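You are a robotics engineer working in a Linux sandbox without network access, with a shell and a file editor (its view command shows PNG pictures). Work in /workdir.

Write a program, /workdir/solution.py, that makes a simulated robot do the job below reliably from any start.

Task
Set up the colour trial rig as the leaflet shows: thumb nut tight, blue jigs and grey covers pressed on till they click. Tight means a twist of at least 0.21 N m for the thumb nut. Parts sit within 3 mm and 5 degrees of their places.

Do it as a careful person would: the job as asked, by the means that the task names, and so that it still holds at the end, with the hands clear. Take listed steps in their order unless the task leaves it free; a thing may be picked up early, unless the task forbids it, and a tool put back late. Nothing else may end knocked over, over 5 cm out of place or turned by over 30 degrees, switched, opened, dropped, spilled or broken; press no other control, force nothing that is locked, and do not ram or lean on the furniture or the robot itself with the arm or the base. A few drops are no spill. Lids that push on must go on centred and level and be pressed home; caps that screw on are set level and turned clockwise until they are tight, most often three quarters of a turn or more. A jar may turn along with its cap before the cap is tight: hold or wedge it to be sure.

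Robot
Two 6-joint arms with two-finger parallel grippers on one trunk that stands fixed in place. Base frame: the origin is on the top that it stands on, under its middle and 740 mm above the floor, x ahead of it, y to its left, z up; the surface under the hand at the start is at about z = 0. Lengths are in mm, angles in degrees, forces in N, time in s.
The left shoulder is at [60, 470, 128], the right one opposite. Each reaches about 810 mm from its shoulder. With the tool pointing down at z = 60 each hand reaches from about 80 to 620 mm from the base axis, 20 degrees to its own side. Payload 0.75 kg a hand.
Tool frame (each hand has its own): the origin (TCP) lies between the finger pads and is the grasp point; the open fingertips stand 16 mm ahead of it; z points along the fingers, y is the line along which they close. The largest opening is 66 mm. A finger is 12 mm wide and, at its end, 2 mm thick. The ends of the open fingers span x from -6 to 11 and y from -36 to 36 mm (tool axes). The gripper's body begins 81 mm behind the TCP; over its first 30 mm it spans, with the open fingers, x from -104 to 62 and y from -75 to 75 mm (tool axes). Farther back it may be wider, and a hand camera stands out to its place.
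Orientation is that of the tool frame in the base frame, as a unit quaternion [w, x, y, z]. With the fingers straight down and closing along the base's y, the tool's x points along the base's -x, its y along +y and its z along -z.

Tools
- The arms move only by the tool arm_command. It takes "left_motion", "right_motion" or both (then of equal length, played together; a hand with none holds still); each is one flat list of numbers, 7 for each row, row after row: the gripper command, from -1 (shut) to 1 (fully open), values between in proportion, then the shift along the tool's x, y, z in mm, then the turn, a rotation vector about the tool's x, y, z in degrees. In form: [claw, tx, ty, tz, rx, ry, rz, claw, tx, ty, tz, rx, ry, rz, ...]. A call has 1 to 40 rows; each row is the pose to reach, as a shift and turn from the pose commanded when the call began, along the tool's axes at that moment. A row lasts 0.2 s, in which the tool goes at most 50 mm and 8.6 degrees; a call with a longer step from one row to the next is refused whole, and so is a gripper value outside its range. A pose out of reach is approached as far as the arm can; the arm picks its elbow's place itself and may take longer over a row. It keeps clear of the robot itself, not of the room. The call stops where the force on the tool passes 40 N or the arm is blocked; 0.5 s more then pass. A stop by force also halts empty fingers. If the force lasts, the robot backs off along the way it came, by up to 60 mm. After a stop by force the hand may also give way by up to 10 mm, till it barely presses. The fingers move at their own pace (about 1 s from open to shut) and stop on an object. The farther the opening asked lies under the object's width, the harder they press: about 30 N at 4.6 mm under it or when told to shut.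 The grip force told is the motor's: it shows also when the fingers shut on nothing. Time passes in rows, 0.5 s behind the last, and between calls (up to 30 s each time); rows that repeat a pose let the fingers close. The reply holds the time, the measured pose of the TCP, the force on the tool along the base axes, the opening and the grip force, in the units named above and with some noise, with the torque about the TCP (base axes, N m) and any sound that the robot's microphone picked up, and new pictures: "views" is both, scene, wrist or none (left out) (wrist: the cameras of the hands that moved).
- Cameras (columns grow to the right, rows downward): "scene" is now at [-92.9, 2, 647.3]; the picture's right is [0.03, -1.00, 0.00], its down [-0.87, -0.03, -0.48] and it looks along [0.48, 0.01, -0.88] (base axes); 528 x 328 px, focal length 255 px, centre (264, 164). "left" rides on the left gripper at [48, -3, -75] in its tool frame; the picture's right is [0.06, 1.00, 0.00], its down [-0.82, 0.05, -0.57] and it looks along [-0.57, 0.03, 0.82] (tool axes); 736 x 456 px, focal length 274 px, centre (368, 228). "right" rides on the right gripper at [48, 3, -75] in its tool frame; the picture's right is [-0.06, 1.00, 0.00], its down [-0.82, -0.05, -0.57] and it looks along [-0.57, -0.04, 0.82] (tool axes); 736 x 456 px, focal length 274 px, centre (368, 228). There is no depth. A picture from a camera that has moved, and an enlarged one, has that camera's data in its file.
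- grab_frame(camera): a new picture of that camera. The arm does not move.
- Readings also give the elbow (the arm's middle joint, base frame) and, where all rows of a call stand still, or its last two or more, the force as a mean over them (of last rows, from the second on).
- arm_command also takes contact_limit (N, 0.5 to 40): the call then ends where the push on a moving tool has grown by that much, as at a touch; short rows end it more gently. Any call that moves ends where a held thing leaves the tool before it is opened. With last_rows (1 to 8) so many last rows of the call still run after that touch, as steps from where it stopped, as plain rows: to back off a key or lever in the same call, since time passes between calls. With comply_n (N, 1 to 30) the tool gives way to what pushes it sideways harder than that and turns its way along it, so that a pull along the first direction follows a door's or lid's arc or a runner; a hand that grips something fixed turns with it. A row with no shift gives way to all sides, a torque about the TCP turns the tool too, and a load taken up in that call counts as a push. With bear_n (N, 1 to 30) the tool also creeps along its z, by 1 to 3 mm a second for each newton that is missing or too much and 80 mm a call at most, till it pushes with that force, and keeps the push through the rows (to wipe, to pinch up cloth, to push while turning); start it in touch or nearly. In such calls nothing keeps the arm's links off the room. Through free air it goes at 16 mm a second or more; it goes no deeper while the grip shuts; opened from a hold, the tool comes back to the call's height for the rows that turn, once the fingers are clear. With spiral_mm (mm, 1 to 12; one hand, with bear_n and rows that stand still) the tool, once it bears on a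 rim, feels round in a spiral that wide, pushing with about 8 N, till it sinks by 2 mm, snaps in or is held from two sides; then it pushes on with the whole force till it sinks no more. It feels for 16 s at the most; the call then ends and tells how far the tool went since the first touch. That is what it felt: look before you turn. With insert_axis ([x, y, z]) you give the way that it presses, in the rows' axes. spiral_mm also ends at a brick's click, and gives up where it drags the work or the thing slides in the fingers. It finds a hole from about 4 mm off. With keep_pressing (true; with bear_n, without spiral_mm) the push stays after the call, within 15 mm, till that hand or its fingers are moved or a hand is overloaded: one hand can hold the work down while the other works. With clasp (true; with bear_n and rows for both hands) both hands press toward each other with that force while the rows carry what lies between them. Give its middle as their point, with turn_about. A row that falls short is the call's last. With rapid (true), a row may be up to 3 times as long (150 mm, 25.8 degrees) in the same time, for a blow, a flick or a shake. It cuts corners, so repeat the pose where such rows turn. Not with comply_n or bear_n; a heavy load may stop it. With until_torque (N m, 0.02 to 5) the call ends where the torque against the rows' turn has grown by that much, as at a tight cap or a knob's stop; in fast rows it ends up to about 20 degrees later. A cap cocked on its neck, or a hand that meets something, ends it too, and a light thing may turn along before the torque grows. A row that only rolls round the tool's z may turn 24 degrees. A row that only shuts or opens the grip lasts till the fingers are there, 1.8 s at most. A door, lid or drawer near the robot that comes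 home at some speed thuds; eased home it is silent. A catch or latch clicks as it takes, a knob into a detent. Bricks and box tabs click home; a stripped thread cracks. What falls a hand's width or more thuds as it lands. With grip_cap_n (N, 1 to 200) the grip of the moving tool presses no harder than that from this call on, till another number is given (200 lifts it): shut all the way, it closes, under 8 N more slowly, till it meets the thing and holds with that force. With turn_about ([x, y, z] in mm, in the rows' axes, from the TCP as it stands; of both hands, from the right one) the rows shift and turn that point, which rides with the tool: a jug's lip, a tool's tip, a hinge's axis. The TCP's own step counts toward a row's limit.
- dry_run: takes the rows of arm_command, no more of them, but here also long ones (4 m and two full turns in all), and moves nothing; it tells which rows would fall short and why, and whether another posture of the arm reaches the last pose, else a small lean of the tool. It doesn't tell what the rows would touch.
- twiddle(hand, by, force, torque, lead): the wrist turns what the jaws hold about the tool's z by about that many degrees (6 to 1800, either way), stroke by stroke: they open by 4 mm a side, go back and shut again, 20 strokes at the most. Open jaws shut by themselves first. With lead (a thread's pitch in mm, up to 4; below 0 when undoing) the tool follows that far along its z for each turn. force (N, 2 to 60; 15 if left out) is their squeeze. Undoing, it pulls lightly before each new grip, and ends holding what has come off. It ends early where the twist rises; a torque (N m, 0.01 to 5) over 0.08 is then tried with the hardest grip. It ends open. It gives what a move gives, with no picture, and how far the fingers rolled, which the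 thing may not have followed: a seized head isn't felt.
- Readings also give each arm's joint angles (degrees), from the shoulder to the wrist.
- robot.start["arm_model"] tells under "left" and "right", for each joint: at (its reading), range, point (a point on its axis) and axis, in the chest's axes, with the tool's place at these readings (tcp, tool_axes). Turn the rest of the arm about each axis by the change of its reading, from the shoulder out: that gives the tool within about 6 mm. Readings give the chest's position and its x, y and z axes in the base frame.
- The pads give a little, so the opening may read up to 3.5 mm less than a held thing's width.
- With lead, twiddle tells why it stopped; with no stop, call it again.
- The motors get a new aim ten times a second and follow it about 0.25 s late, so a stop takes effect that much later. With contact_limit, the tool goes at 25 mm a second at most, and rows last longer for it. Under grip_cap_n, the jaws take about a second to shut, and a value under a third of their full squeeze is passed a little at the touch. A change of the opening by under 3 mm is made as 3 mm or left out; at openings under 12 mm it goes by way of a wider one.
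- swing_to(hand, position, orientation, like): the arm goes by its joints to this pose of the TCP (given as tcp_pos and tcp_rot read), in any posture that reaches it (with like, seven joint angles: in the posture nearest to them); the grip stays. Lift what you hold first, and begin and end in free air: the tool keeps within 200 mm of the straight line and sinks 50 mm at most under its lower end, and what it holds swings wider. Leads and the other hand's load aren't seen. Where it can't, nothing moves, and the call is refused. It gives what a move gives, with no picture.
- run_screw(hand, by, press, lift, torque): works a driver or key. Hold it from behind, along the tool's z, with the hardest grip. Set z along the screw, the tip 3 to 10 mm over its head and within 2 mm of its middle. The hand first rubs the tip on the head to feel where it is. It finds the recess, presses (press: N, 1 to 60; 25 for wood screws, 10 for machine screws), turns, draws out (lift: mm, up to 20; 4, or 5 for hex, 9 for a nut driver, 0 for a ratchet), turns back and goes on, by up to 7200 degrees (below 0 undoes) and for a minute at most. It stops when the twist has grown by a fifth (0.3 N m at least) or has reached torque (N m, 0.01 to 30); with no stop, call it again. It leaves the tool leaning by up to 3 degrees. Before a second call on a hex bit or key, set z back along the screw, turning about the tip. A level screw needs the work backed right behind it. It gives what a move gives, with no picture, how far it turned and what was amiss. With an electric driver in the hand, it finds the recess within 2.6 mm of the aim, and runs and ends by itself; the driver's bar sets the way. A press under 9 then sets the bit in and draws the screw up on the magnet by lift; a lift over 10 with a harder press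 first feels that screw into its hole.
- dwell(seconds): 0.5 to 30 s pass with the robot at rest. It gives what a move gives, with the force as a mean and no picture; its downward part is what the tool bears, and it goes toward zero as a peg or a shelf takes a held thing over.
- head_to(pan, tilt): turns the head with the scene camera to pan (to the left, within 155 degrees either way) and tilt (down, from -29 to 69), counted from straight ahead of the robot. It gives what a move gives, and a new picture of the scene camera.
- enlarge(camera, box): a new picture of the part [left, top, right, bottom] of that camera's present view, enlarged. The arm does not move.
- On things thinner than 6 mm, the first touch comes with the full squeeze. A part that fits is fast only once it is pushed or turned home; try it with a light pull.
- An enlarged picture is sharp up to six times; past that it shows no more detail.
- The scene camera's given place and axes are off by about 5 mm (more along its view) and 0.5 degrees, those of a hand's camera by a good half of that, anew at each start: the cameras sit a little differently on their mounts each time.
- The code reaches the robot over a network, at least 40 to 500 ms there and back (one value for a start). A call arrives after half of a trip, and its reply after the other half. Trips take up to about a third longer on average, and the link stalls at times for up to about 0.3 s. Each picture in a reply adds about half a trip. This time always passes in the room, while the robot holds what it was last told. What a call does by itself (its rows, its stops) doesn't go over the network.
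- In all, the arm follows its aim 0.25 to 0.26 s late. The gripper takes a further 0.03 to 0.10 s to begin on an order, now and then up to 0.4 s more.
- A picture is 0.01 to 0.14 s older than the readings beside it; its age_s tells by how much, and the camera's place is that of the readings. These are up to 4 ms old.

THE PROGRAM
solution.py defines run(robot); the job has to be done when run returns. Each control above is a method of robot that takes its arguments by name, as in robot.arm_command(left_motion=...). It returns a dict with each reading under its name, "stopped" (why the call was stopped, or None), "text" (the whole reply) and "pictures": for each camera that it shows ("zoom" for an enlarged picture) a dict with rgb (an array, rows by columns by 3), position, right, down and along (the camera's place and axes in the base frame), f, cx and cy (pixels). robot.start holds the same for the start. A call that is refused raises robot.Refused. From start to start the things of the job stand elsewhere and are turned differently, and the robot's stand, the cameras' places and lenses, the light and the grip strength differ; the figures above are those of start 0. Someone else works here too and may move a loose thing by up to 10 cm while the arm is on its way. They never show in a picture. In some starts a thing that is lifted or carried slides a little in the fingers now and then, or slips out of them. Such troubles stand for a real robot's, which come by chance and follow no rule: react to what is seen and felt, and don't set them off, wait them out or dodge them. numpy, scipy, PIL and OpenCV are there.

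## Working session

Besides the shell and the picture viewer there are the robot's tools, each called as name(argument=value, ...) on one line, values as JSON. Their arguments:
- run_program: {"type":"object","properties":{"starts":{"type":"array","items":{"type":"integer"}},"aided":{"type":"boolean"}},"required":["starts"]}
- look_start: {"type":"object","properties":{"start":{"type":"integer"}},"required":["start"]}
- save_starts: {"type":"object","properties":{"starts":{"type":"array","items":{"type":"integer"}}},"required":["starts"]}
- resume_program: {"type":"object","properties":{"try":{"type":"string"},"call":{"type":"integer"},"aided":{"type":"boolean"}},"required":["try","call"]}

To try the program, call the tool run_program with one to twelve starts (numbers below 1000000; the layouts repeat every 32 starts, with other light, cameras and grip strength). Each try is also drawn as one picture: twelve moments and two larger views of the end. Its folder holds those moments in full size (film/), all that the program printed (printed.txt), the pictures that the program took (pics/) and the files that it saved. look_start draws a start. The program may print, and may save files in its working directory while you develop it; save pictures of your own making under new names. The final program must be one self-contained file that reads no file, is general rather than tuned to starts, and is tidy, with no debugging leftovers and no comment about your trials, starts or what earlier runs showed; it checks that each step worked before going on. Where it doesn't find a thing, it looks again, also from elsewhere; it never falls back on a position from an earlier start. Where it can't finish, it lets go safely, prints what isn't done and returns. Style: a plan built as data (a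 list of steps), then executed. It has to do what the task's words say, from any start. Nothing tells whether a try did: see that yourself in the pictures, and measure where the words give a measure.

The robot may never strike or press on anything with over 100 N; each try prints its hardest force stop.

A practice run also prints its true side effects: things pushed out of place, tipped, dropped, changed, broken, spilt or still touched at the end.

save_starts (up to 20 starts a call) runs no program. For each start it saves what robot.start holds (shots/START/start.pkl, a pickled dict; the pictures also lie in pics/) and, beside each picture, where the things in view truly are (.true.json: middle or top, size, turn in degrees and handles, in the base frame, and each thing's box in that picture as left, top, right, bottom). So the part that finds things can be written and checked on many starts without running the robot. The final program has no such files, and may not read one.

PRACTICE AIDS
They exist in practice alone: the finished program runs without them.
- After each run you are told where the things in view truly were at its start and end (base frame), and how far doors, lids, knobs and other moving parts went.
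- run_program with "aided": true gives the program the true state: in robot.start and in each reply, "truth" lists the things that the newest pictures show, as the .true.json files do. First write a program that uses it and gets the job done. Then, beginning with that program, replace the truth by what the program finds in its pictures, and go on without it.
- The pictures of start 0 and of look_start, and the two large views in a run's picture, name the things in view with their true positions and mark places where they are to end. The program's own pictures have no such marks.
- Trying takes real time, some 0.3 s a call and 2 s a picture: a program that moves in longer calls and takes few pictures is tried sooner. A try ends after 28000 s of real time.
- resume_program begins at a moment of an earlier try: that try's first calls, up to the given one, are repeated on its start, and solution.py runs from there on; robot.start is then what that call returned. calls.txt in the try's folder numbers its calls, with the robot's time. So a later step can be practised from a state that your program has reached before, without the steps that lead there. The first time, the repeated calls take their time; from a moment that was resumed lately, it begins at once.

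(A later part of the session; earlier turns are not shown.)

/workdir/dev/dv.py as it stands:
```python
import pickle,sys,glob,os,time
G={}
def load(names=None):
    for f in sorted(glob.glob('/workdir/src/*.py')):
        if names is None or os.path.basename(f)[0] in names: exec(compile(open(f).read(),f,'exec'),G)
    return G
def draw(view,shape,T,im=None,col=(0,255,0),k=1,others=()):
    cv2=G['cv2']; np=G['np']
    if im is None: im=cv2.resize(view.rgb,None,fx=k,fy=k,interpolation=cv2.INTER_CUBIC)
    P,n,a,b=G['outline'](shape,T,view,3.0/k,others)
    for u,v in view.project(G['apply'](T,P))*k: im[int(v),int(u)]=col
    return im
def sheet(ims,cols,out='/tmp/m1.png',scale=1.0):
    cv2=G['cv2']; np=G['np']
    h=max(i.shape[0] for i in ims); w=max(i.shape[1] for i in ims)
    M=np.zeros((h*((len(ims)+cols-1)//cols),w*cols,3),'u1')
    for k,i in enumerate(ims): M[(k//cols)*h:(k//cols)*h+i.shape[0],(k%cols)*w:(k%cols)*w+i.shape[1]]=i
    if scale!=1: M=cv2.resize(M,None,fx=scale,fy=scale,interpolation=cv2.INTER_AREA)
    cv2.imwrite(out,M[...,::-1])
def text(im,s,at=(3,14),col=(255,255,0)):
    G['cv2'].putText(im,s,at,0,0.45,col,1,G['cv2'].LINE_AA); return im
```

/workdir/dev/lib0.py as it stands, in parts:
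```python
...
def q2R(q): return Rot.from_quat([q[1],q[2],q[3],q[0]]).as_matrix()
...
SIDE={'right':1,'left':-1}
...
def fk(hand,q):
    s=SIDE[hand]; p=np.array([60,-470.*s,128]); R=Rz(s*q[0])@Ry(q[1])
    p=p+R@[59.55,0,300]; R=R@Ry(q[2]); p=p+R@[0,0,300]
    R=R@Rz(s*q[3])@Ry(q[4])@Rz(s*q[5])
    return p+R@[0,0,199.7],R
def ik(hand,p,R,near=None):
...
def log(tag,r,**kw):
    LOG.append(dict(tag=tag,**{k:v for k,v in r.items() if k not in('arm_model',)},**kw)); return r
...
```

```bash
cd /workdir; rm -f /tmp/m?.png; python3 -c "
import sys; sys.path.insert(0,'dev')
from dv import *; globals().update(load('abd'))
L=pickle.load(open('runs/006_start0/log.pkl','rb'))
Z=[e['pictures']['zoom']['rgb'] for e in L if e['tag']=='partz']
print(len(Z))
sheet([text(z.copy(),str(i)) for i,z in enumerate(Z[:10])],3,'/tmp/m1.png',0.7)
sheet([text(z.copy(),str(i+10)) for i,z in enumerate(Z[10:])],3,'/tmp/m2.png',0.7)
Z=[e['pictures']['zoom']['rgb'] for e in L if e['tag']=='leafz']
sheet(Z,2,'/tmp/m3.png',0.9)
"
```

```text
18
```

View /tmp/m1.png

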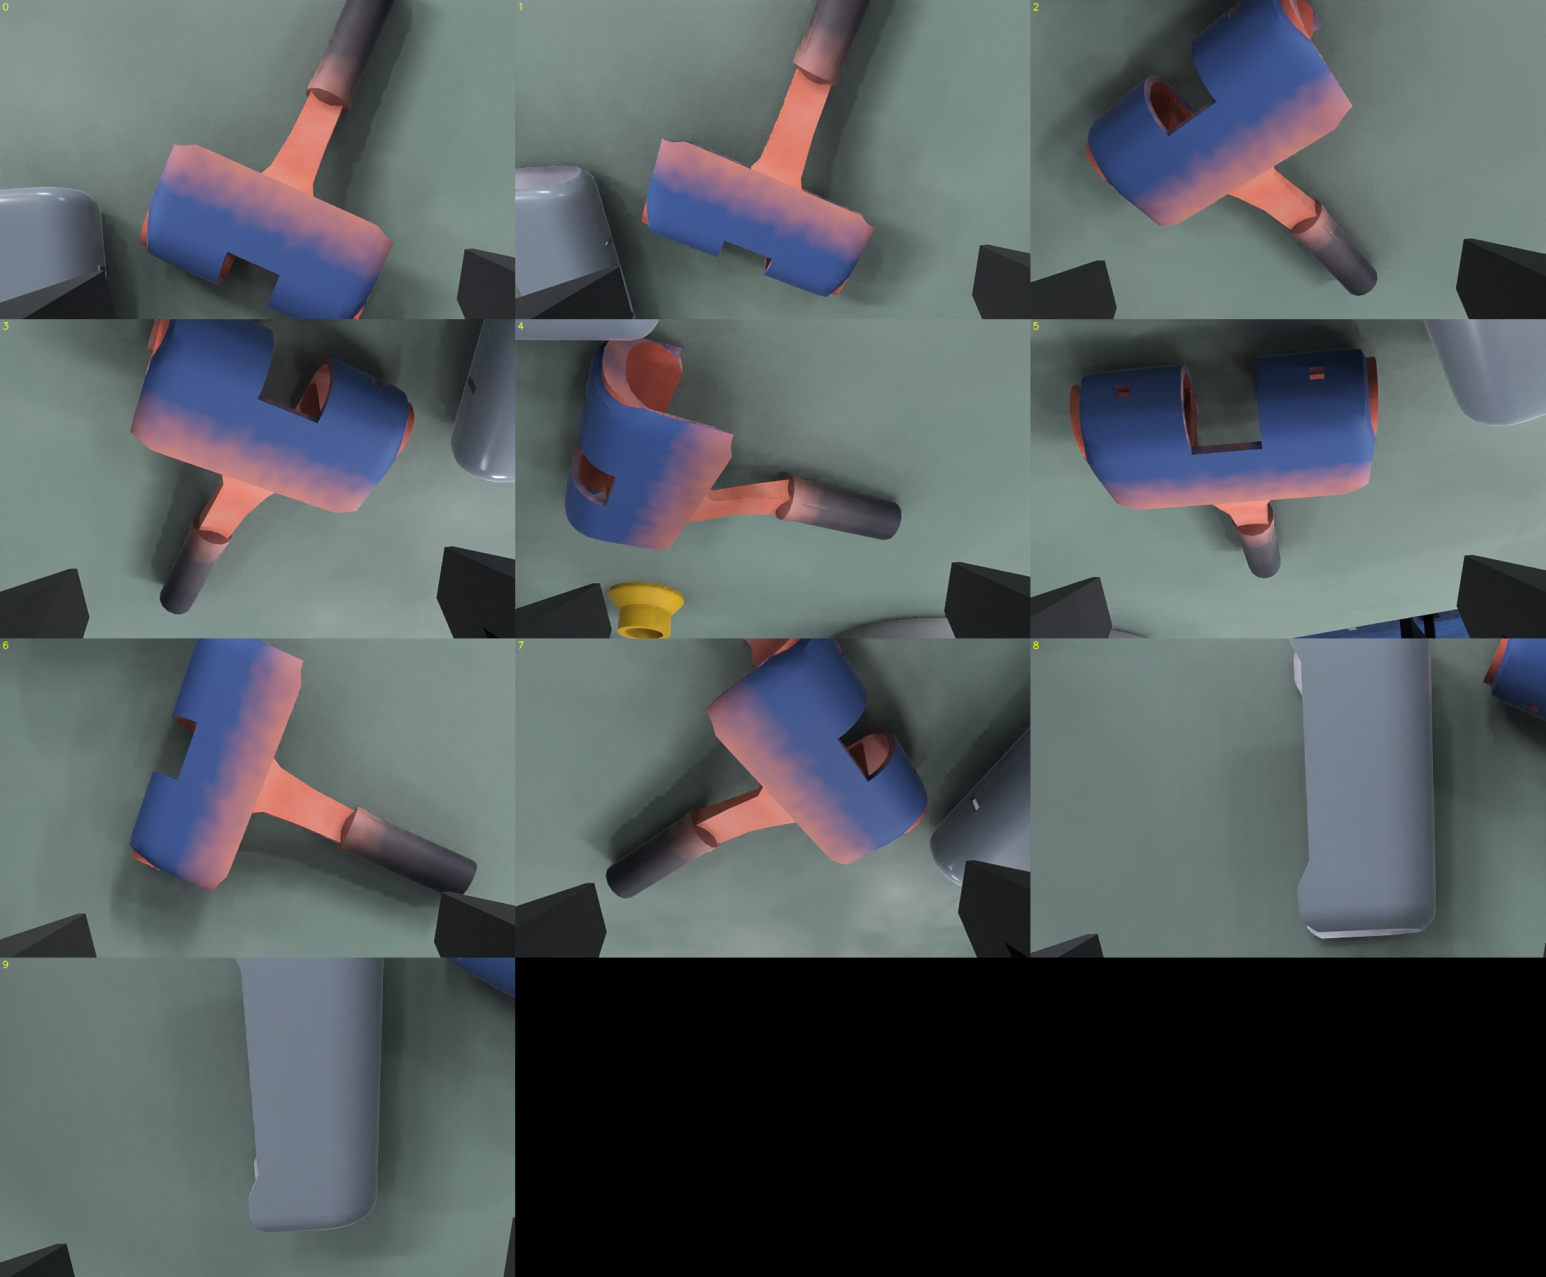

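View /tmp/m2.png

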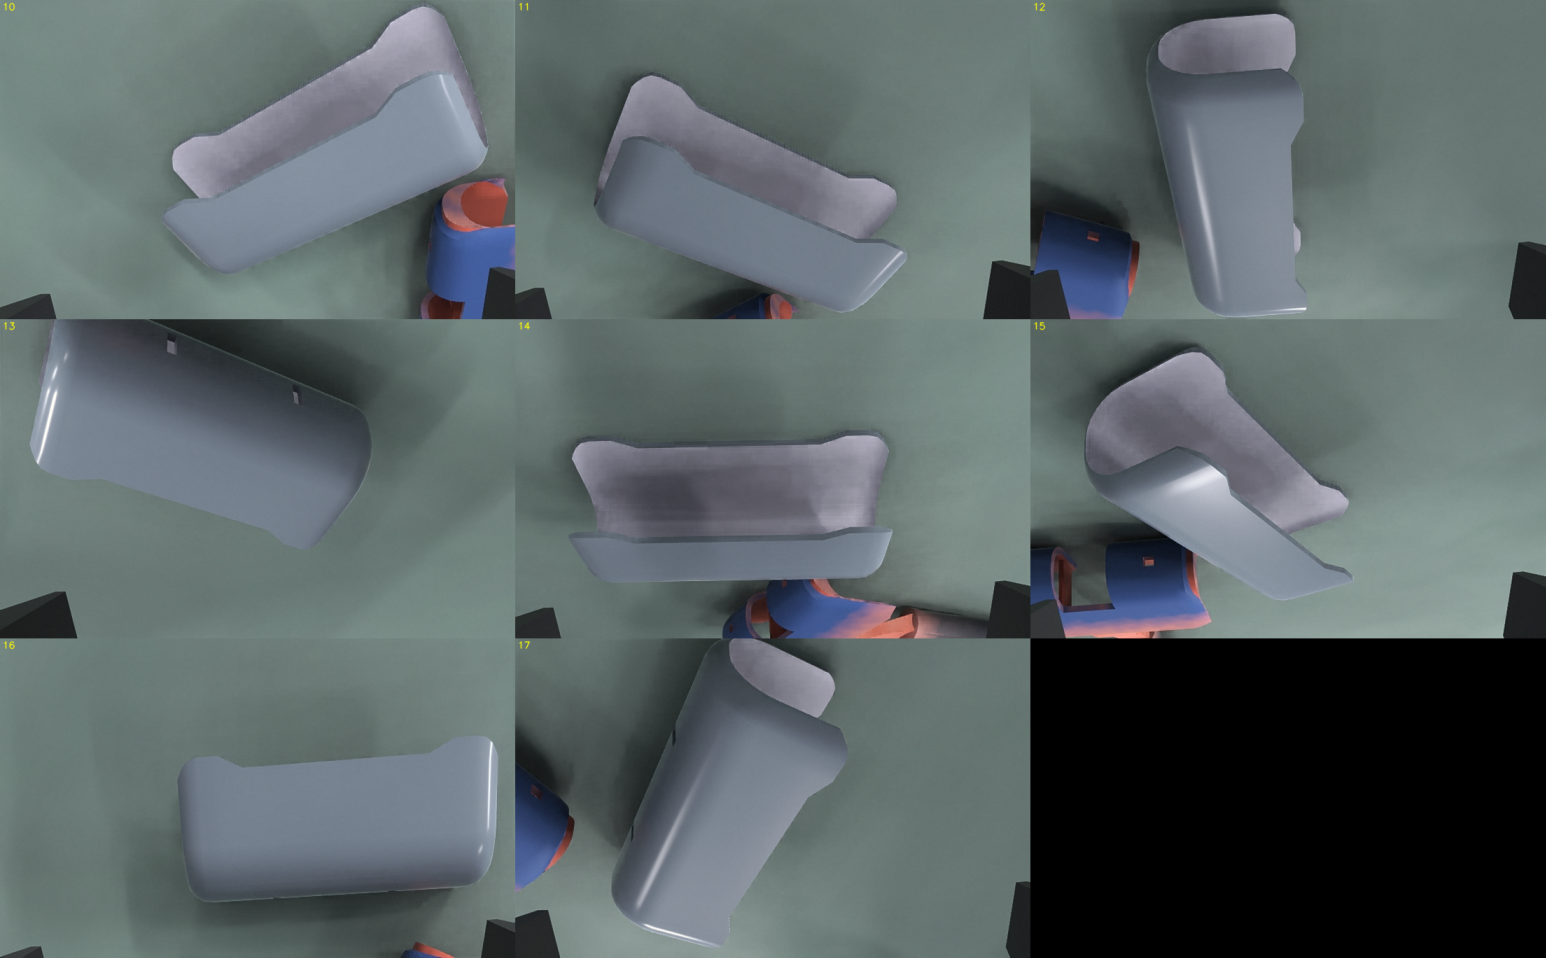

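View /tmp/m3.png

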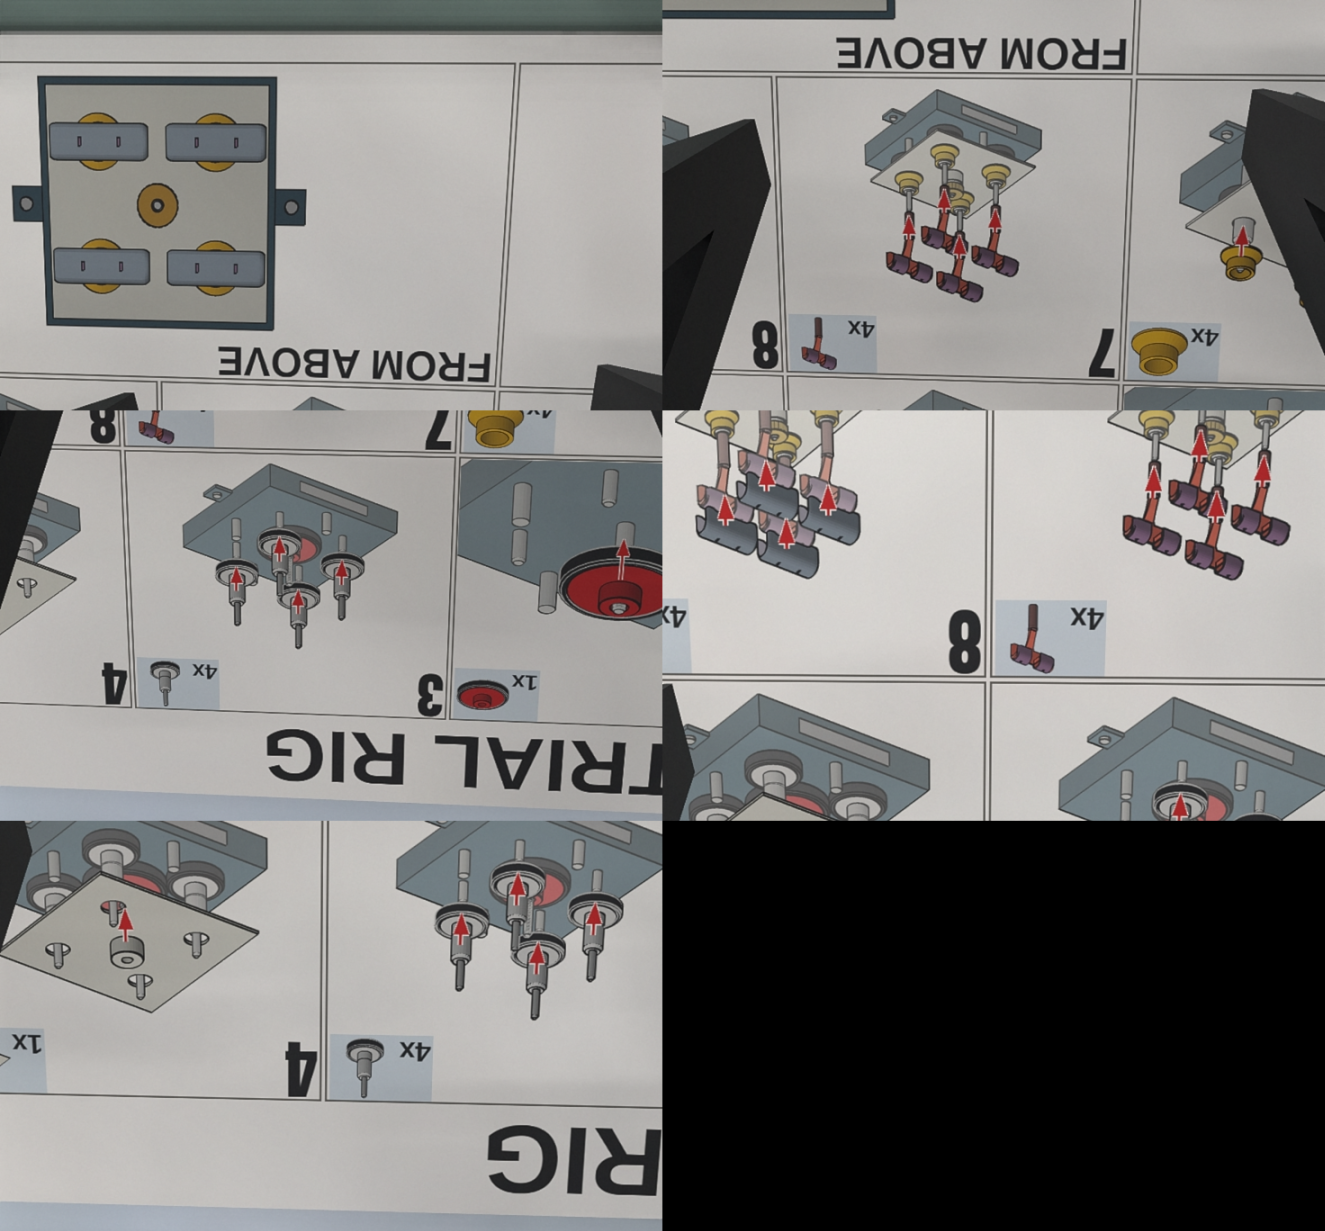

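```bash
cd /workdir; python3 -c "
import sys; sys.path.insert(0,'dev')
from lib0 import *
import glob
np.set_printoptions(precision=3,suppress=True,linewidth=170)
L=pickle.load(open('runs/007_start0/log.pkl','rb'))
e=L[5]
for k,v in e.items():
    if k not in('pictures','truth'): print(k,v)
p=[e for e in L if e.get('pictures',{}).get('right')][2]['pictures']['right']
print({k:v for k,v in p.items() if k!='rgb'})
print([ (e['tag']) for e in L])
for d in sorted(glob.glob('shots/*'))[:9]:
    s=pickle.load(open(d+'/start.pkl','rb'))
    o=[]
    for h in SIDE:
        q=np.array(s[h+'_joint angles'])[[0,1,3,4,5,6]]; o.append(ik(h,s[h+'_tcp_pos'],q2R(s[h+'_tcp_rot']))-q)
    print(d,s['chest position'],np.ravel(o))
"; cat dev/cal1.py
```

```text
tag pose
stopped None
text clock: 15.5
left_tcp_pos: [199.9, 520.2, 297.1]
left_tcp_rot: [0.0, -0.001, 1.0, -0.005]
left_wrist_force: [3.0, -0.9, 0.9]
left_mean force: [1.64, 0.14, 1.56]
left_moment: [0.04, 0.01, 0.01]
left_gripper_width: 66.0
left_grasp_force: 0.1
left_joint angles: [-20.5, -37.4, 0.0, 109.1, 0.6, 108.6, -20.3]
left_elbow: [-66.0, 423.1, 402.0]
right_tcp_pos: [328.8, 56.7, 250.7]
right_tcp_rot: [0.266, -0.264, 0.658, 0.654]
right_wrist_force: [-3.2, -4.8, 1.1]
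right_mean force: [-3.82, -4.63, 0.9]
right_moment: [-0.15, -0.04, -0.04]
right_gripper_width: 66.0
right_grasp_force: 0.0
right_joint angles: [50.7, 19.6, 0.0, 98.0, 119.5, 46.4, -83.7]
right_elbow: [159.0, -349.2, 391.0]
right joints allow a turn about the tool's z of: [260.0, -90.0]
chest position: [-0.0, 0.2, 128.0]
chest axes: [[1.0, 0.0, 0.0], [0.0, 1.0, 0.0], [0.0, 0.0, 1.0]]
head pan, tilt: [0.0, 45.0]
clock 15.5
left_tcp_pos [199.9, 520.2, 297.1]
left_tcp_rot [0.0, -0.001, 1.0, -0.005]
left_wrist_force [3.0, -0.9, 0.9]
left_mean force [1.64, 0.14, 1.56]
left_moment [0.04, 0.01, 0.01]
left_gripper_width 66.0
left_grasp_force 0.1
left_joint angles [-20.5, -37.4, 0.0, 109.1, 0.6, 108.6, -20.3]
left_elbow [-66.0, 423.1, 402.0]
right_tcp_pos [328.8, 56.7, 250.7]
right_tcp_rot [0.266, -0.264, 0.658, 0.654]
right_wrist_force [-3.2, -4.8, 1.1]
right_mean force [-3.82, -4.63, 0.9]
right_moment [-0.15, -0.04, -0.04]
right_gripper_width 66.0
right_grasp_force 0.0
right_joint angles [50.7, 19.6, 0.0, 98.0, 119.5, 46.4, -83.7]
right_elbow [159.0, -349.2, 391.0]
right joints allow a turn about the tool's z of [260.0, -90.0]
chest position [-0.0, 0.2, 128.0]
chest axes [[1.0, 0.0, 0.0], [0.0, 1.0, 0.0], [0.0, 0.0, 1.0]]
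head pan, tilt [0.0, 45.0]
cmd (array([330.,  60., 250.]), array([[-0.718, -0.696, -0.   ],
       [-0.   ,  0.   ,  1.   ],
       [-0.696,  0.718, -0.   ]]))
hand right
{'position': array([ 282.2, -217.1,  270.4]), 'right': array([ 0.061,  0.998, -0.004]), 'down': array([ 0.826, -0.048,  0.561]), 'along': array([ 0.56 , -0.038, -0.828]), 'f': 274.2, 'cx': 368.0, 'cy': 228.0, 'age_s': 0.091}
['start', '', '', 'head', '', 'pose', 'hand', 'tip', 'pose', 'hand', 'tip', 'pose', 'hand', 'tip', 'pose', 'hand', 'tip', '', 'open', 'open', 'open', 'open', 'open', 'open', 'open', 'open', 'fr', 'fr', 'fr', 'fr', 'fr', 'fr', 'fr', 'fr', 'fr', 'fr', 'fr', 'fr', 'fr', 'fr', 'fr', 'fr', 'fr', 'fr', 'fr', 'fr', 'fr', 'fr', 'fr', 'fr', 'fr', 'fr', 'fr', 'fr', 'fr', 'fr', 'fr', 'fr', 'fr', 'fr', 'fr', 'fr', 'fr', 'fr', 'fr', 'fr', 'fr', 'fr']
shots/0 [-0.0, 0.2, 128.0] [-0.04  -0.035  0.018  0.045 -0.06  -0.066  0.048 -0.033  0.031 -0.104 -0.078  0.11 ]
shots/1 [0.3, 0.1, 128.0] [ 0.008 -0.056  0.081 -0.048 -0.132 -0.007  0.075 -0.014  0.092 -0.075 -0.055  0.135]
shots/2 [0.1, 0.2, 128.0] [ 0.    -0.048  0.018  0.021  0.018 -0.061 -0.065 -0.051  0.066  0.066 -0.143  0.017]
shots/3 [-0.1, -0.0, 128.0] [ 0.092 -0.152  0.295 -0.121 -0.217  0.039  0.019 -0.068  0.081 -0.101 -0.092  0.083]
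shots/32 [0.1, 0.1, 127.9] [ 0.005  0.123 -0.283 -0.119  0.185 -0.045  0.043 -0.04   0.01  -0.023 -0.137  0.036]
shots/33 [0.0, 0.1, 128.0] [ 0.049  0.004 -0.029 -0.015 -0.07  -0.082 -0.018 -0.071  0.04  -0.12  -0.136  0.051]
shots/34 [0.1, 0.2, 127.9] [ 0.02   0.059 -0.087 -0.097  0.013  0.092  0.064 -0.03   0.079 -0.023  0.015  0.041]
shots/35 [-0.2, -0.1, 128.0] [ 0.006 -0.039  0.092 -0.06  -0.03  -0.024 -0.106 -0.057  0.063  0.033 -0.134 -0.018]
shots/36 [-0.1, -0.2, 128.0] [ 0.034 -0.044  0.036 -0.127 -0.077  0.062 -0.003 -0.089  0.126 -0.099 -0.142  0.068]
import sys; sys.path.insert(0,'/workdir/dev')
from dv import *; globals().update(load('abd'))
np.set_printoptions(precision=1,suppress=True,linewidth=160)
def mkbase(half=85,h=30,bev=2.8,pin=52,post=55,stud=92):
    S=[bevelled(half,(0,h),bev,'base')]; C=[]
    for a in (1,-1):
        S.append(box((-12,12),(a*half,a*(half+22)),(0,4),'base'))
        for b in (1,-1): S.append(turned([(3.7,h),(3.7,pin-1),(2.7,pin)],'steel',(a*42.43,b*42.43),16))
        for at in ((a*72,0),(0,a*72)):
            S.append(turned([(5,h),(5,post)],'steel',at,16)); C.append(ring(5,post,at,16)[np.r_[:16,0]])
    S.append(turned([(5,h),(5,post)],'steel',n=16)); S.append(turned([(4,post),(4,stud-1),(3,stud)],'steel',n=16))
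    return Shape(S,C)
def fingermask(v):
    d=(cv2.GaussianBlur(v.rgb,(0,0),1.5).max(2)<62).astype('u1'); d[:150]=0
    d=cv2.morphologyEx(d,cv2.MORPH_OPEN,np.ones((9,9)))
    v.blocked=cv2.dilate(d,np.ones((9,9)))>0
if __name__=='__main__':
  B=mkbase(); out={}
  for st in (0,3):
    L=pickle.load(open(f'/workdir/runs/005_start{st}/log.pkl','rb'))
    z=[e for e in L if e['tag']=='zoom'][0]['pictures']['zoom']; v=View(z,camera_pose(z))
    T=shift(336,20,0) if st==0 else shift(335,40,0)
    for _ in range(2):
        o=best_offset(B,T,v,40); T=shift(*v.on_level(v.project(T[:3,3])+o,0))
    F=fit(B,T,[v],[9,9,9,.5,.5,5],(10,8,6,4,3,3)); TB=F.T; print(st,to_twist(TB),F.support)
    ims=[draw(v,B,TB)]; res=[]
    for e in L:
        if e['tag']!='view' or not e.get('pictures'): continue
        h=e['hand']; p=e['pictures'][h]; v=View(p,camera_pose(p)); fingermask(v); t0=time.time()
        best=None
        for roll in (-4,0,4):
            T=about(v.eye,from_twist(np.r_[0,0,0,v.T[:3,2]*roll]))@TB
            o=best_offset(B,T,v,46); c=v.project(T[:3,3]); T=about(v.eye,swing(v.rays(c),v.rays(c+o)))@T
            F=fit(B,T,[v],[15,15,15,5,5,5],(12,10,8,6,4,3,3))
            if best is None or F.support>best.support: best=F
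        F=best; Tc=TB@inv(F.T)@v.T
        res.append(dict(hand=h,q=np.delete(e[h+'_joint angles'],2),Tread=v.T,Ttrue=Tc,F=F,cmd=e['cmd'],e={k:x for k,x in e.items() if k not in('pictures','truth')}))
        print(h,res[-1]['q'],'d',Tc[:3,3]-v.eye,'rot',to_twist(Tc@inv(v.T))[3:],round(F.support,2),F.count,round(time.time()-t0,1)) if 0 else None
        ims.append(text(draw(v,B,F.T),f'{F.support:.2f}'))
    out[st]=(TB,res)
    if st==0: sheet(ims[:6],2)
    print(np.round([r['F'].support for r in res],2)*100)
  pickle.dump({k:(a,[{**r,'F':vars(r['F'])} for r in b]) for k,(a,b) in out.items()},open('/tmp/cal1.pkl','wb'))
```

save_starts(starts=[8,9,10,11,12,13,14,15,16,17,18,19,20,21])

```text
shots/8: start.pkl, pics/000_scene.true.json, pics/000_right.true.json, pics/000_left.true.json
shots/9: start.pkl, pics/000_scene.true.json, pics/000_right.true.json, pics/000_left.true.json
shots/10: start.pkl, pics/000_scene.true.json, pics/000_right.true.json, pics/000_left.true.json
shots/11: start.pkl, pics/000_scene.true.json, pics/000_right.true.json, pics/000_left.true.json
shots/12: start.pkl, pics/000_scene.true.json, pics/000_right.true.json, pics/000_left.true.json
shots/13: start.pkl, pics/000_scene.true.json, pics/000_right.true.json, pics/000_left.true.json
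shots/14: start.pkl, pics/000_scene.true.json, pics/000_right.true.json, pics/000_left.true.json
shots/15: start.pkl, pics/000_scene.true.json, pics/000_right.true.json, pics/000_left.true.json
shots/16: start.pkl, pics/000_scene.true.json, pics/000_right.true.json, pics/000_left.true.json
shots/17: start.pkl, pics/000_scene.true.json, pics/000_right.true.json, pics/000_left.true.json
shots/18: start.pkl, pics/000_scene.true.json, pics/000_right.true.json, pics/000_left.true.json
shots/19: start.pkl, pics/000_scene.true.json, pics/000_right.true.json, pics/000_left.true.json
shots/20: start.pkl, pics/000_scene.true.json, pics/000_right.true.json, pics/000_left.true.json
shots/21: start.pkl, pics/000_scene.true.json, pics/000_right.true.json, pics/000_left.true.json
```

```bash
cd /workdir; rm -f /tmp/m?.png; python3 -c "
import sys; sys.path.insert(0,'dev')
from dv import *; globals().update(load('abd'))
ims=[]
for n in range(8,22):
    s=pickle.load(open(f'shots/{n}/start.pkl','rb')); ims.append(text(s['pictures']['scene']['rgb'][:290].copy(),str(n)))
sheet(ims,3)
import json
for n in range(0,22):
    T={}
    for f in glob.glob(f'shots/{n}/pics/*.true.json'):
        for t in json.load(open(f))['things']: T[(t['name'],*t['centre'])]=t
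    odd=[(k,t['tilt']) for k,t in T.items() if (k[0],t['tilt'],k[3]) not in [('drive wheel',0,12),('spray shield',0,10),('wheel spindle',0,41),('drip cone',0,10),('thumb nut',0,8),('trial jig',87,8),('primed cover',90,12)]]
    print(n,len(T),odd)
"
```

```text
0 16 []
1 16 []
2 16 [(('trial jig', 419.0, -144.0, 14.0), 95), (('trial jig', 414.0, -304.0, 14.0), 80)]
3 16 [(('trial jig', 507.0, -310.0, 14.0), 97), (('trial jig', 475.0, -147.0, 18.0), 86), (('trial jig', 444.0, -363.0, 13.0), 95)]
4 16 [(('trial jig', 518.0, -166.0, 13.0), 82)]
5 16 []
6 16 [(('trial jig', 430.0, -309.0, 13.0), 82)]
7 16 [(('trial jig', 462.0, 180.0, 13.0), 90), (('trial jig', 441.0, -188.0, 18.0), 86)]
8 16 [(('trial jig', 386.0, -205.0, 10.0), 86), (('trial jig', 411.0, -291.0, 12.0), 84), (('trial jig', 534.0, -357.0, 14.0), 80)]
9 16 [(('trial jig', 469.0, -242.0, 18.0), 86), (('trial jig', 328.0, -131.0, 10.0), 85)]
10 16 []
11 16 [(('trial jig', 243.0, 76.0, 19.0), 90)]
12 16 []
13 16 []
14 16 [(('trial jig', 373.0, -249.0, 49.0), 103)]
15 16 [(('trial jig', 437.0, -143.0, 14.0), 96)]
16 16 [(('trial jig', 358.0, -306.0, 12.0), 83)]
17 16 [(('trial jig', 269.0, -119.0, 11.0), 85), (('trial jig', 467.0, -242.0, 13.0), 82)]
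18 16 []
19 16 []
20 16 []
21 16 [(('trial jig', 440.0, -202.0, 12.0), 84)]
```

View /tmp/m1.png

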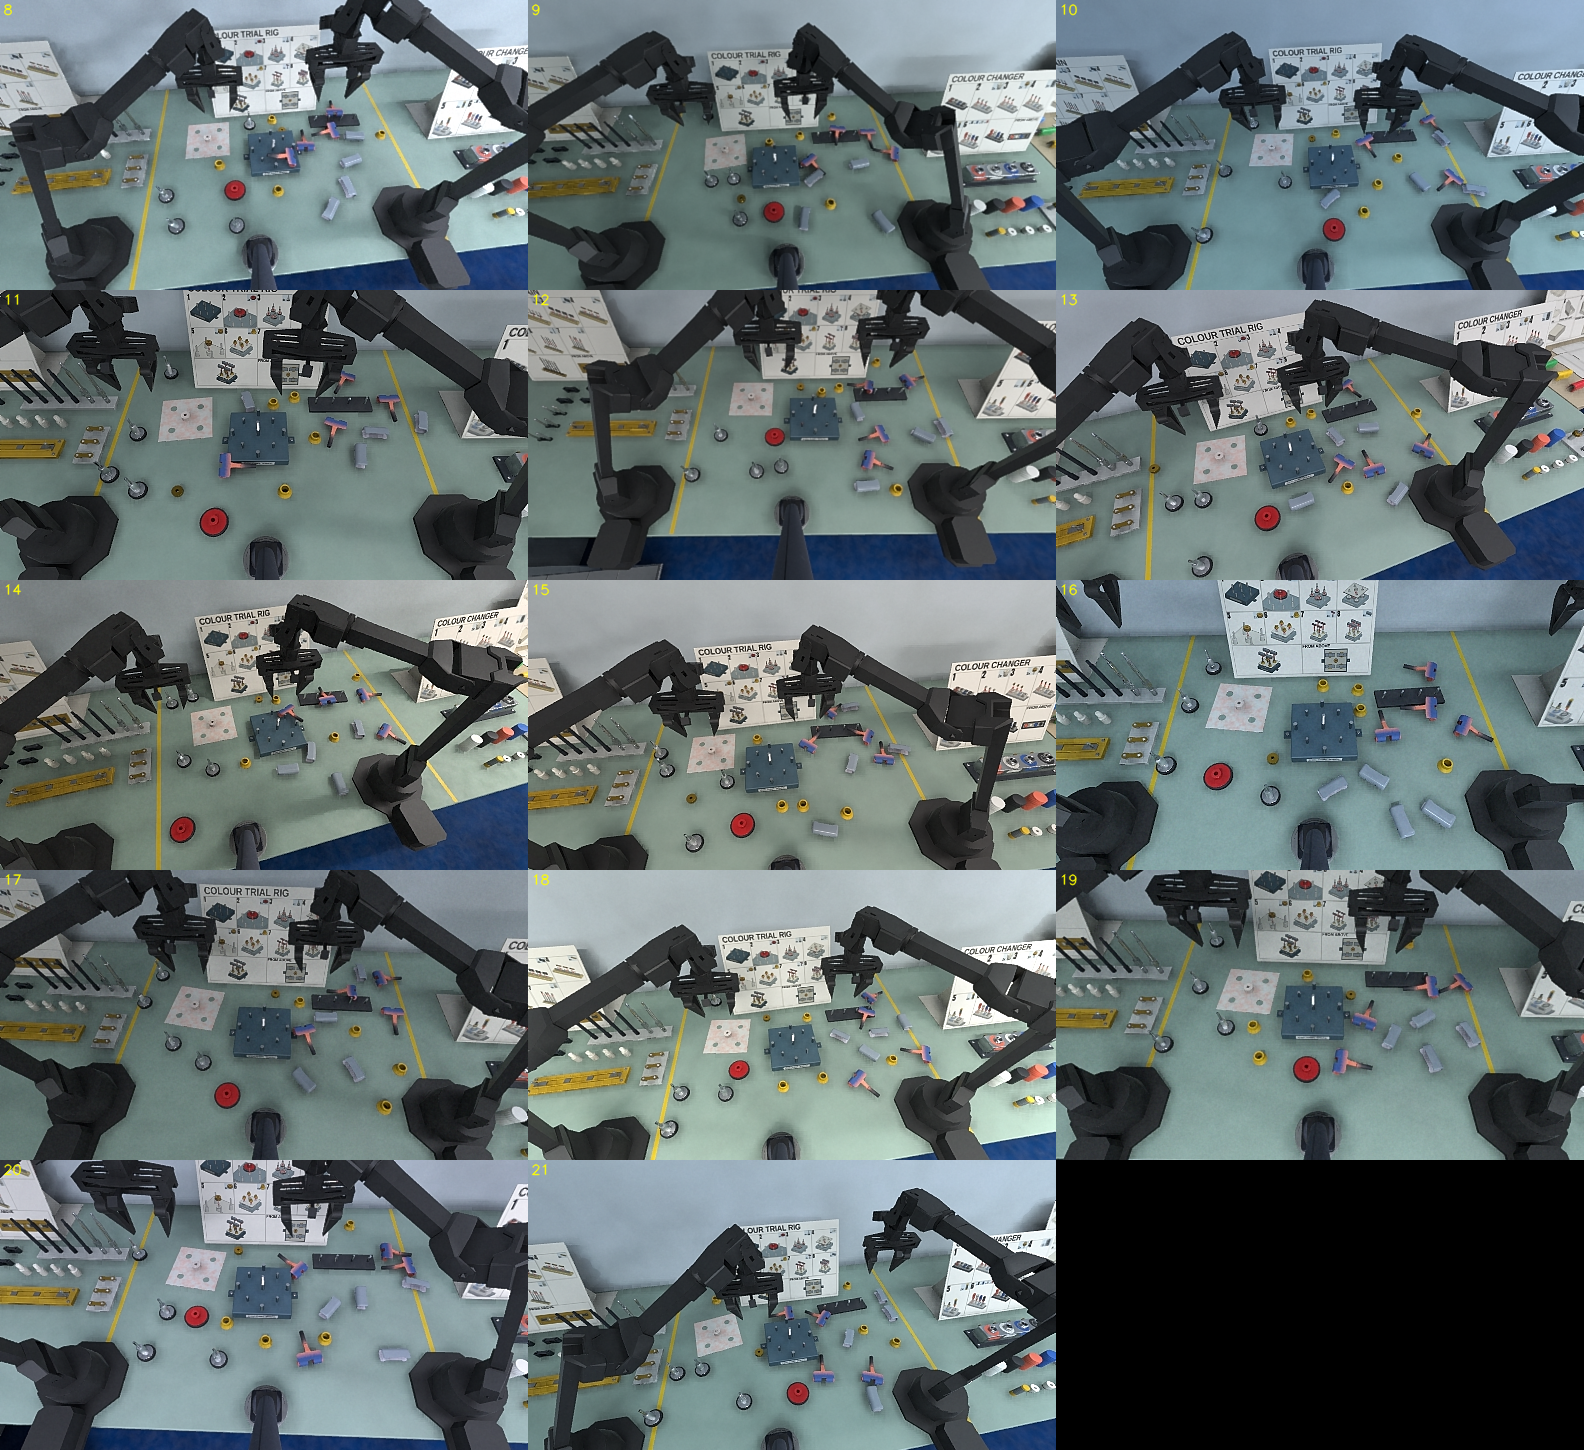

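```bash
cd /workdir; cat > dev/stiff.py <<'E'
import sys; sys.path.insert(0,'/workdir/dev')
from lib0 import *
np.set_printoptions(precision=2,suppress=True,linewidth=170)
def jac(h,q):
    p,R=fk(h,q); J=np.zeros((6,6))
    for j in range(6):
        d=np.zeros(6); d[j]=1e-3; p2,R2=fk(h,q+d); J[:3,j]=(p2-p)/1e-3/1000*57.296; J[3:,j]=Rot.from_matrix(R2@R.T).as_rotvec(degrees=True)/1e-3
    return J
for f in ('005_start0','005_start3','007_start0'):
  L=pickle.load(open(f'/workdir/runs/{f}/log.pkl','rb'))
  for h in SIDE:
    X=[];Y=[];Q=[]
    for e in L:
        if e.get('hand')!=h or 'cmd' not in e or 'reach' in e['text']: continue
        q=ik(h,e[h+'_tcp_pos'],q2R(e[h+'_tcp_rot'])); a=ik(h,*e['cmd'])
        if a is None or np.abs(a-q).max()>3: continue
        w=np.r_[e.get(h+'_mean force',e[h+'_wrist_force']),e[h+'_moment']]
        X.append(a-q); Y.append(jac(h,q).T@w); Q.append(q)
    if len(X)<10: continue
    X=np.array(X);Y=np.array(Y)
    print(f,h,len(X))
    for j in range(6):
        c=np.polyfit(X[:,j],Y[:,j],1); print('  ',j,'K Nm/deg,off',c,'res',np.std(Y[:,j]-np.polyval(c,X[:,j])).round(2),'lag pct',np.percentile(X[:,j],[3,15,50,85,97]))
E
python3 dev/stiff.py; python3 - <<'E'
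import json,glob,numpy as np
for n in (13,14,16):
    T={}
    for f in glob.glob(f'/workdir/shots/{n}/pics/*.true.json'):
        for t in json.load(open(f))['things']: T[(t['name'][-5:],*map(int,t['centre']))]=t
    print(n,sorted(T))
import pickle
print([(round(p['f']),p['rgb'].shape[1]) for n in range(22) for p in [pickle.load(open(f'/workdir/shots/{n}/start.pkl','rb'))['pictures']['scene']]])
print([(round(p['f'])) for n in range(22) for p in [pickle.load(open(f'/workdir/shots/{n}/start.pkl','rb'))['pictures']['left']]])
print([p['position'].round().tolist() for n in range(0,22,3) for p in [pickle.load(open(f'/workdir/shots/{n}/start.pkl','rb'))['pictures']['scene']]])
E
```

```text
005_start0 right 28
   0 K Nm/deg,off [ 0.04 -0.06] res 0.82 lag pct [-0.36 -0.26  0.08  0.38  1.97]
   1 K Nm/deg,off [0.46 0.47] res 0.68 lag pct [-0.95 -0.83  0.24  0.81  0.92]
   2 K Nm/deg,off [-3.28 -1.46] res 1.56 lag pct [-1.39 -0.96 -0.51 -0.07  0.32]
   3 K Nm/deg,off [ 0.03 -0.02] res 0.21 lag pct [-0.99 -0.45 -0.16  0.16  0.38]
   4 K Nm/deg,off [ 3.49 -0.19] res 1.46 lag pct [-0.34 -0.09  0.07  0.44  0.53]
   5 K Nm/deg,off [0.01 0.01] res 0.04 lag pct [-0.61 -0.34 -0.07  0.44  1.33]
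005_start0 left 26
   0 K Nm/deg,off [ 0.35 -0.07] res 0.75 lag pct [-0.34 -0.23 -0.07  0.01  0.78]
   1 K Nm/deg,off [0.17 0.31] res 0.77 lag pct [-1.59 -1.45 -0.31  0.26  0.41]
   2 K Nm/deg,off [-2.37  0.41] res 1.86 lag pct [-0.62 -0.36  0.08  0.68  1.17]
   3 K Nm/deg,off [-0.15  0.  ] res 0.2 lag pct [-0.63 -0.11  0.05  0.35  0.46]
   4 K Nm/deg,off [0.8  0.13] res 1.72 lag pct [-0.78 -0.4  -0.2   0.01  0.34]
   5 K Nm/deg,off [-0.01  0.  ] res 0.02 lag pct [-0.59 -0.39 -0.02  0.33  0.99]
005_start3 right 28
   0 K Nm/deg,off [ 0.1  -0.15] res 0.74 lag pct [-0.47 -0.24  0.09  0.38  2.25]
   1 K Nm/deg,off [0.12 0.45] res 0.56 lag pct [-1.24 -0.74  0.29  0.76  0.97]
   2 K Nm/deg,off [-2.84 -0.67] res 1.39 lag pct [-1.   -0.95 -0.18  0.19  0.38]
   3 K Nm/deg,off [0.12 0.01] res 0.16 lag pct [-1.   -0.24 -0.05  0.19  0.35]
   4 K Nm/deg,off [3.07 0.39] res 1.29 lag pct [-0.56 -0.42 -0.01  0.25  0.45]
   5 K Nm/deg,off [0.01 0.  ] res 0.03 lag pct [-0.37 -0.24 -0.05  0.31  1.99]
005_start3 left 27
   0 K Nm/deg,off [-0.16 -0.  ] res 0.65 lag pct [-0.32 -0.19 -0.07  0.11  0.94]
   1 K Nm/deg,off [0.26 0.3 ] res 0.8 lag pct [-1.8  -1.34 -0.55  0.17  0.29]
   2 K Nm/deg,off [-0.98  0.03] res 2.08 lag pct [-0.4  -0.19  0.29  0.68  1.95]
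   3 K Nm/deg,off [-0.18 -0.04] res 0.18 lag pct [-0.65 -0.18  0.04  0.29  0.48]
   4 K Nm/deg,off [-0.02 -0.23] res 1.63 lag pct [-0.87 -0.67 -0.31 -0.01  0.22]
   5 K Nm/deg,off [-0. -0.] res 0.03 lag pct [-0.39 -0.21  0.02  0.4   1.18]
007_start0 right 57
   0 K Nm/deg,off [-0.15  0.07] res 0.21 lag pct [-0.07  0.02  0.18  0.29  0.38]
   1 K Nm/deg,off [-0.53  0.42] res 0.56 lag pct [-0.29 -0.12  0.14  0.68  0.92]
   2 K Nm/deg,off [-3.11 -1.93] res 0.71 lag pct [-1.1  -0.97 -0.67 -0.27 -0.1 ]
   3 K Nm/deg,off [-0.2  -0.05] res 0.11 lag pct [-0.68 -0.47 -0.34 -0.27  0.32]
   4 K Nm/deg,off [ 1.09 -0.48] res 0.6 lag pct [-0.04  0.09  0.27  0.45  0.59]
   5 K Nm/deg,off [-0.01  0.  ] res 0.02 lag pct [-0.25  0.    0.27  0.38  0.53]
13 [(' cone', 183, -208, 10), (' cone', 376, -567, 10), (' cone', 487, -117, 10), (' cone', 502, -199, 10), ('b nut', 442, 335, 8), ('cover', 182, -65, 12), ('cover', 367, -364, 12), ('hield', 420, 137, 10), ('indle', 104, 217, 41), ('indle', 285, 200, 41), ('indle', 303, 280, 41), ('indle', 490, -10, 41), ('l jig', 243, -518, 8), ('l jig', 247, -204, 8), ('l jig', 570, -391, 8), ('wheel', 171, 37, 12)]
14 [(' cone', 244, -41, 10), (' cone', 266, -379, 10), (' cone', 498, -223, 10), (' cone', 542, -611, 10), ('b nut', 516, -155, 8), ('cover', 94, -316, 12), ('cover', 227, -271, 12), ('hield', 438, 45, 10), ('indle', 246, 70, 41), ('indle', 302, 161, 41), ('indle', 579, 192, 41), ('indle', 597, 109, 41), ('l jig', 217, -588, 8), ('l jig', 373, -249, 49), ('l jig', 426, -614, 8), ('wheel', 79, 177, 12)]
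16 [(' cone', 181, -340, 10), (' cone', 360, -140, 10), (' cone', 435, -141, 10), (' cone', 454, -37, 10), ('b nut', 212, 102, 8), ('cover', 56, -285, 12), ('cover', 151, -149, 12), ('hield', 387, 205, 10), ('indle', 115, 103, 41), ('indle', 203, 371, 41), ('indle', 391, 347, 41), ('indle', 534, 302, 41), ('l jig', 277, -445, 8), ('l jig', 306, -200, 8), ('l jig', 358, -306, 12), ('wheel', 170, 236, 12)]
[(255, 528), (248, 528), (242, 528), (260, 528), (225, 528), (239, 528), (232, 528), (257, 528), (212, 528), (202, 528), (206, 528), (260, 528), (208, 528), (241, 528), (213, 528), (225, 528), (272, 528), (238, 528), (209, 528), (264, 528), (246, 528), (213, 528)]
[274, 274, 274, 274, 274, 274, 274, 274, 274, 274, 274, 274, 274, 274, 274, 274, 274, 274, 274, 274, 274, 274]
[[-93.0, 2.0, 647.0], [-88.0, -2.0, 652.0], [-88.0, -4.0, 653.0], [-87.0, -6.0, 654.0], [-98.0, -1.0, 643.0], [-83.0, -8.0, 659.0], [-84.0, -11.0, 658.0], [-84.0, -13.0, 659.0]]
```

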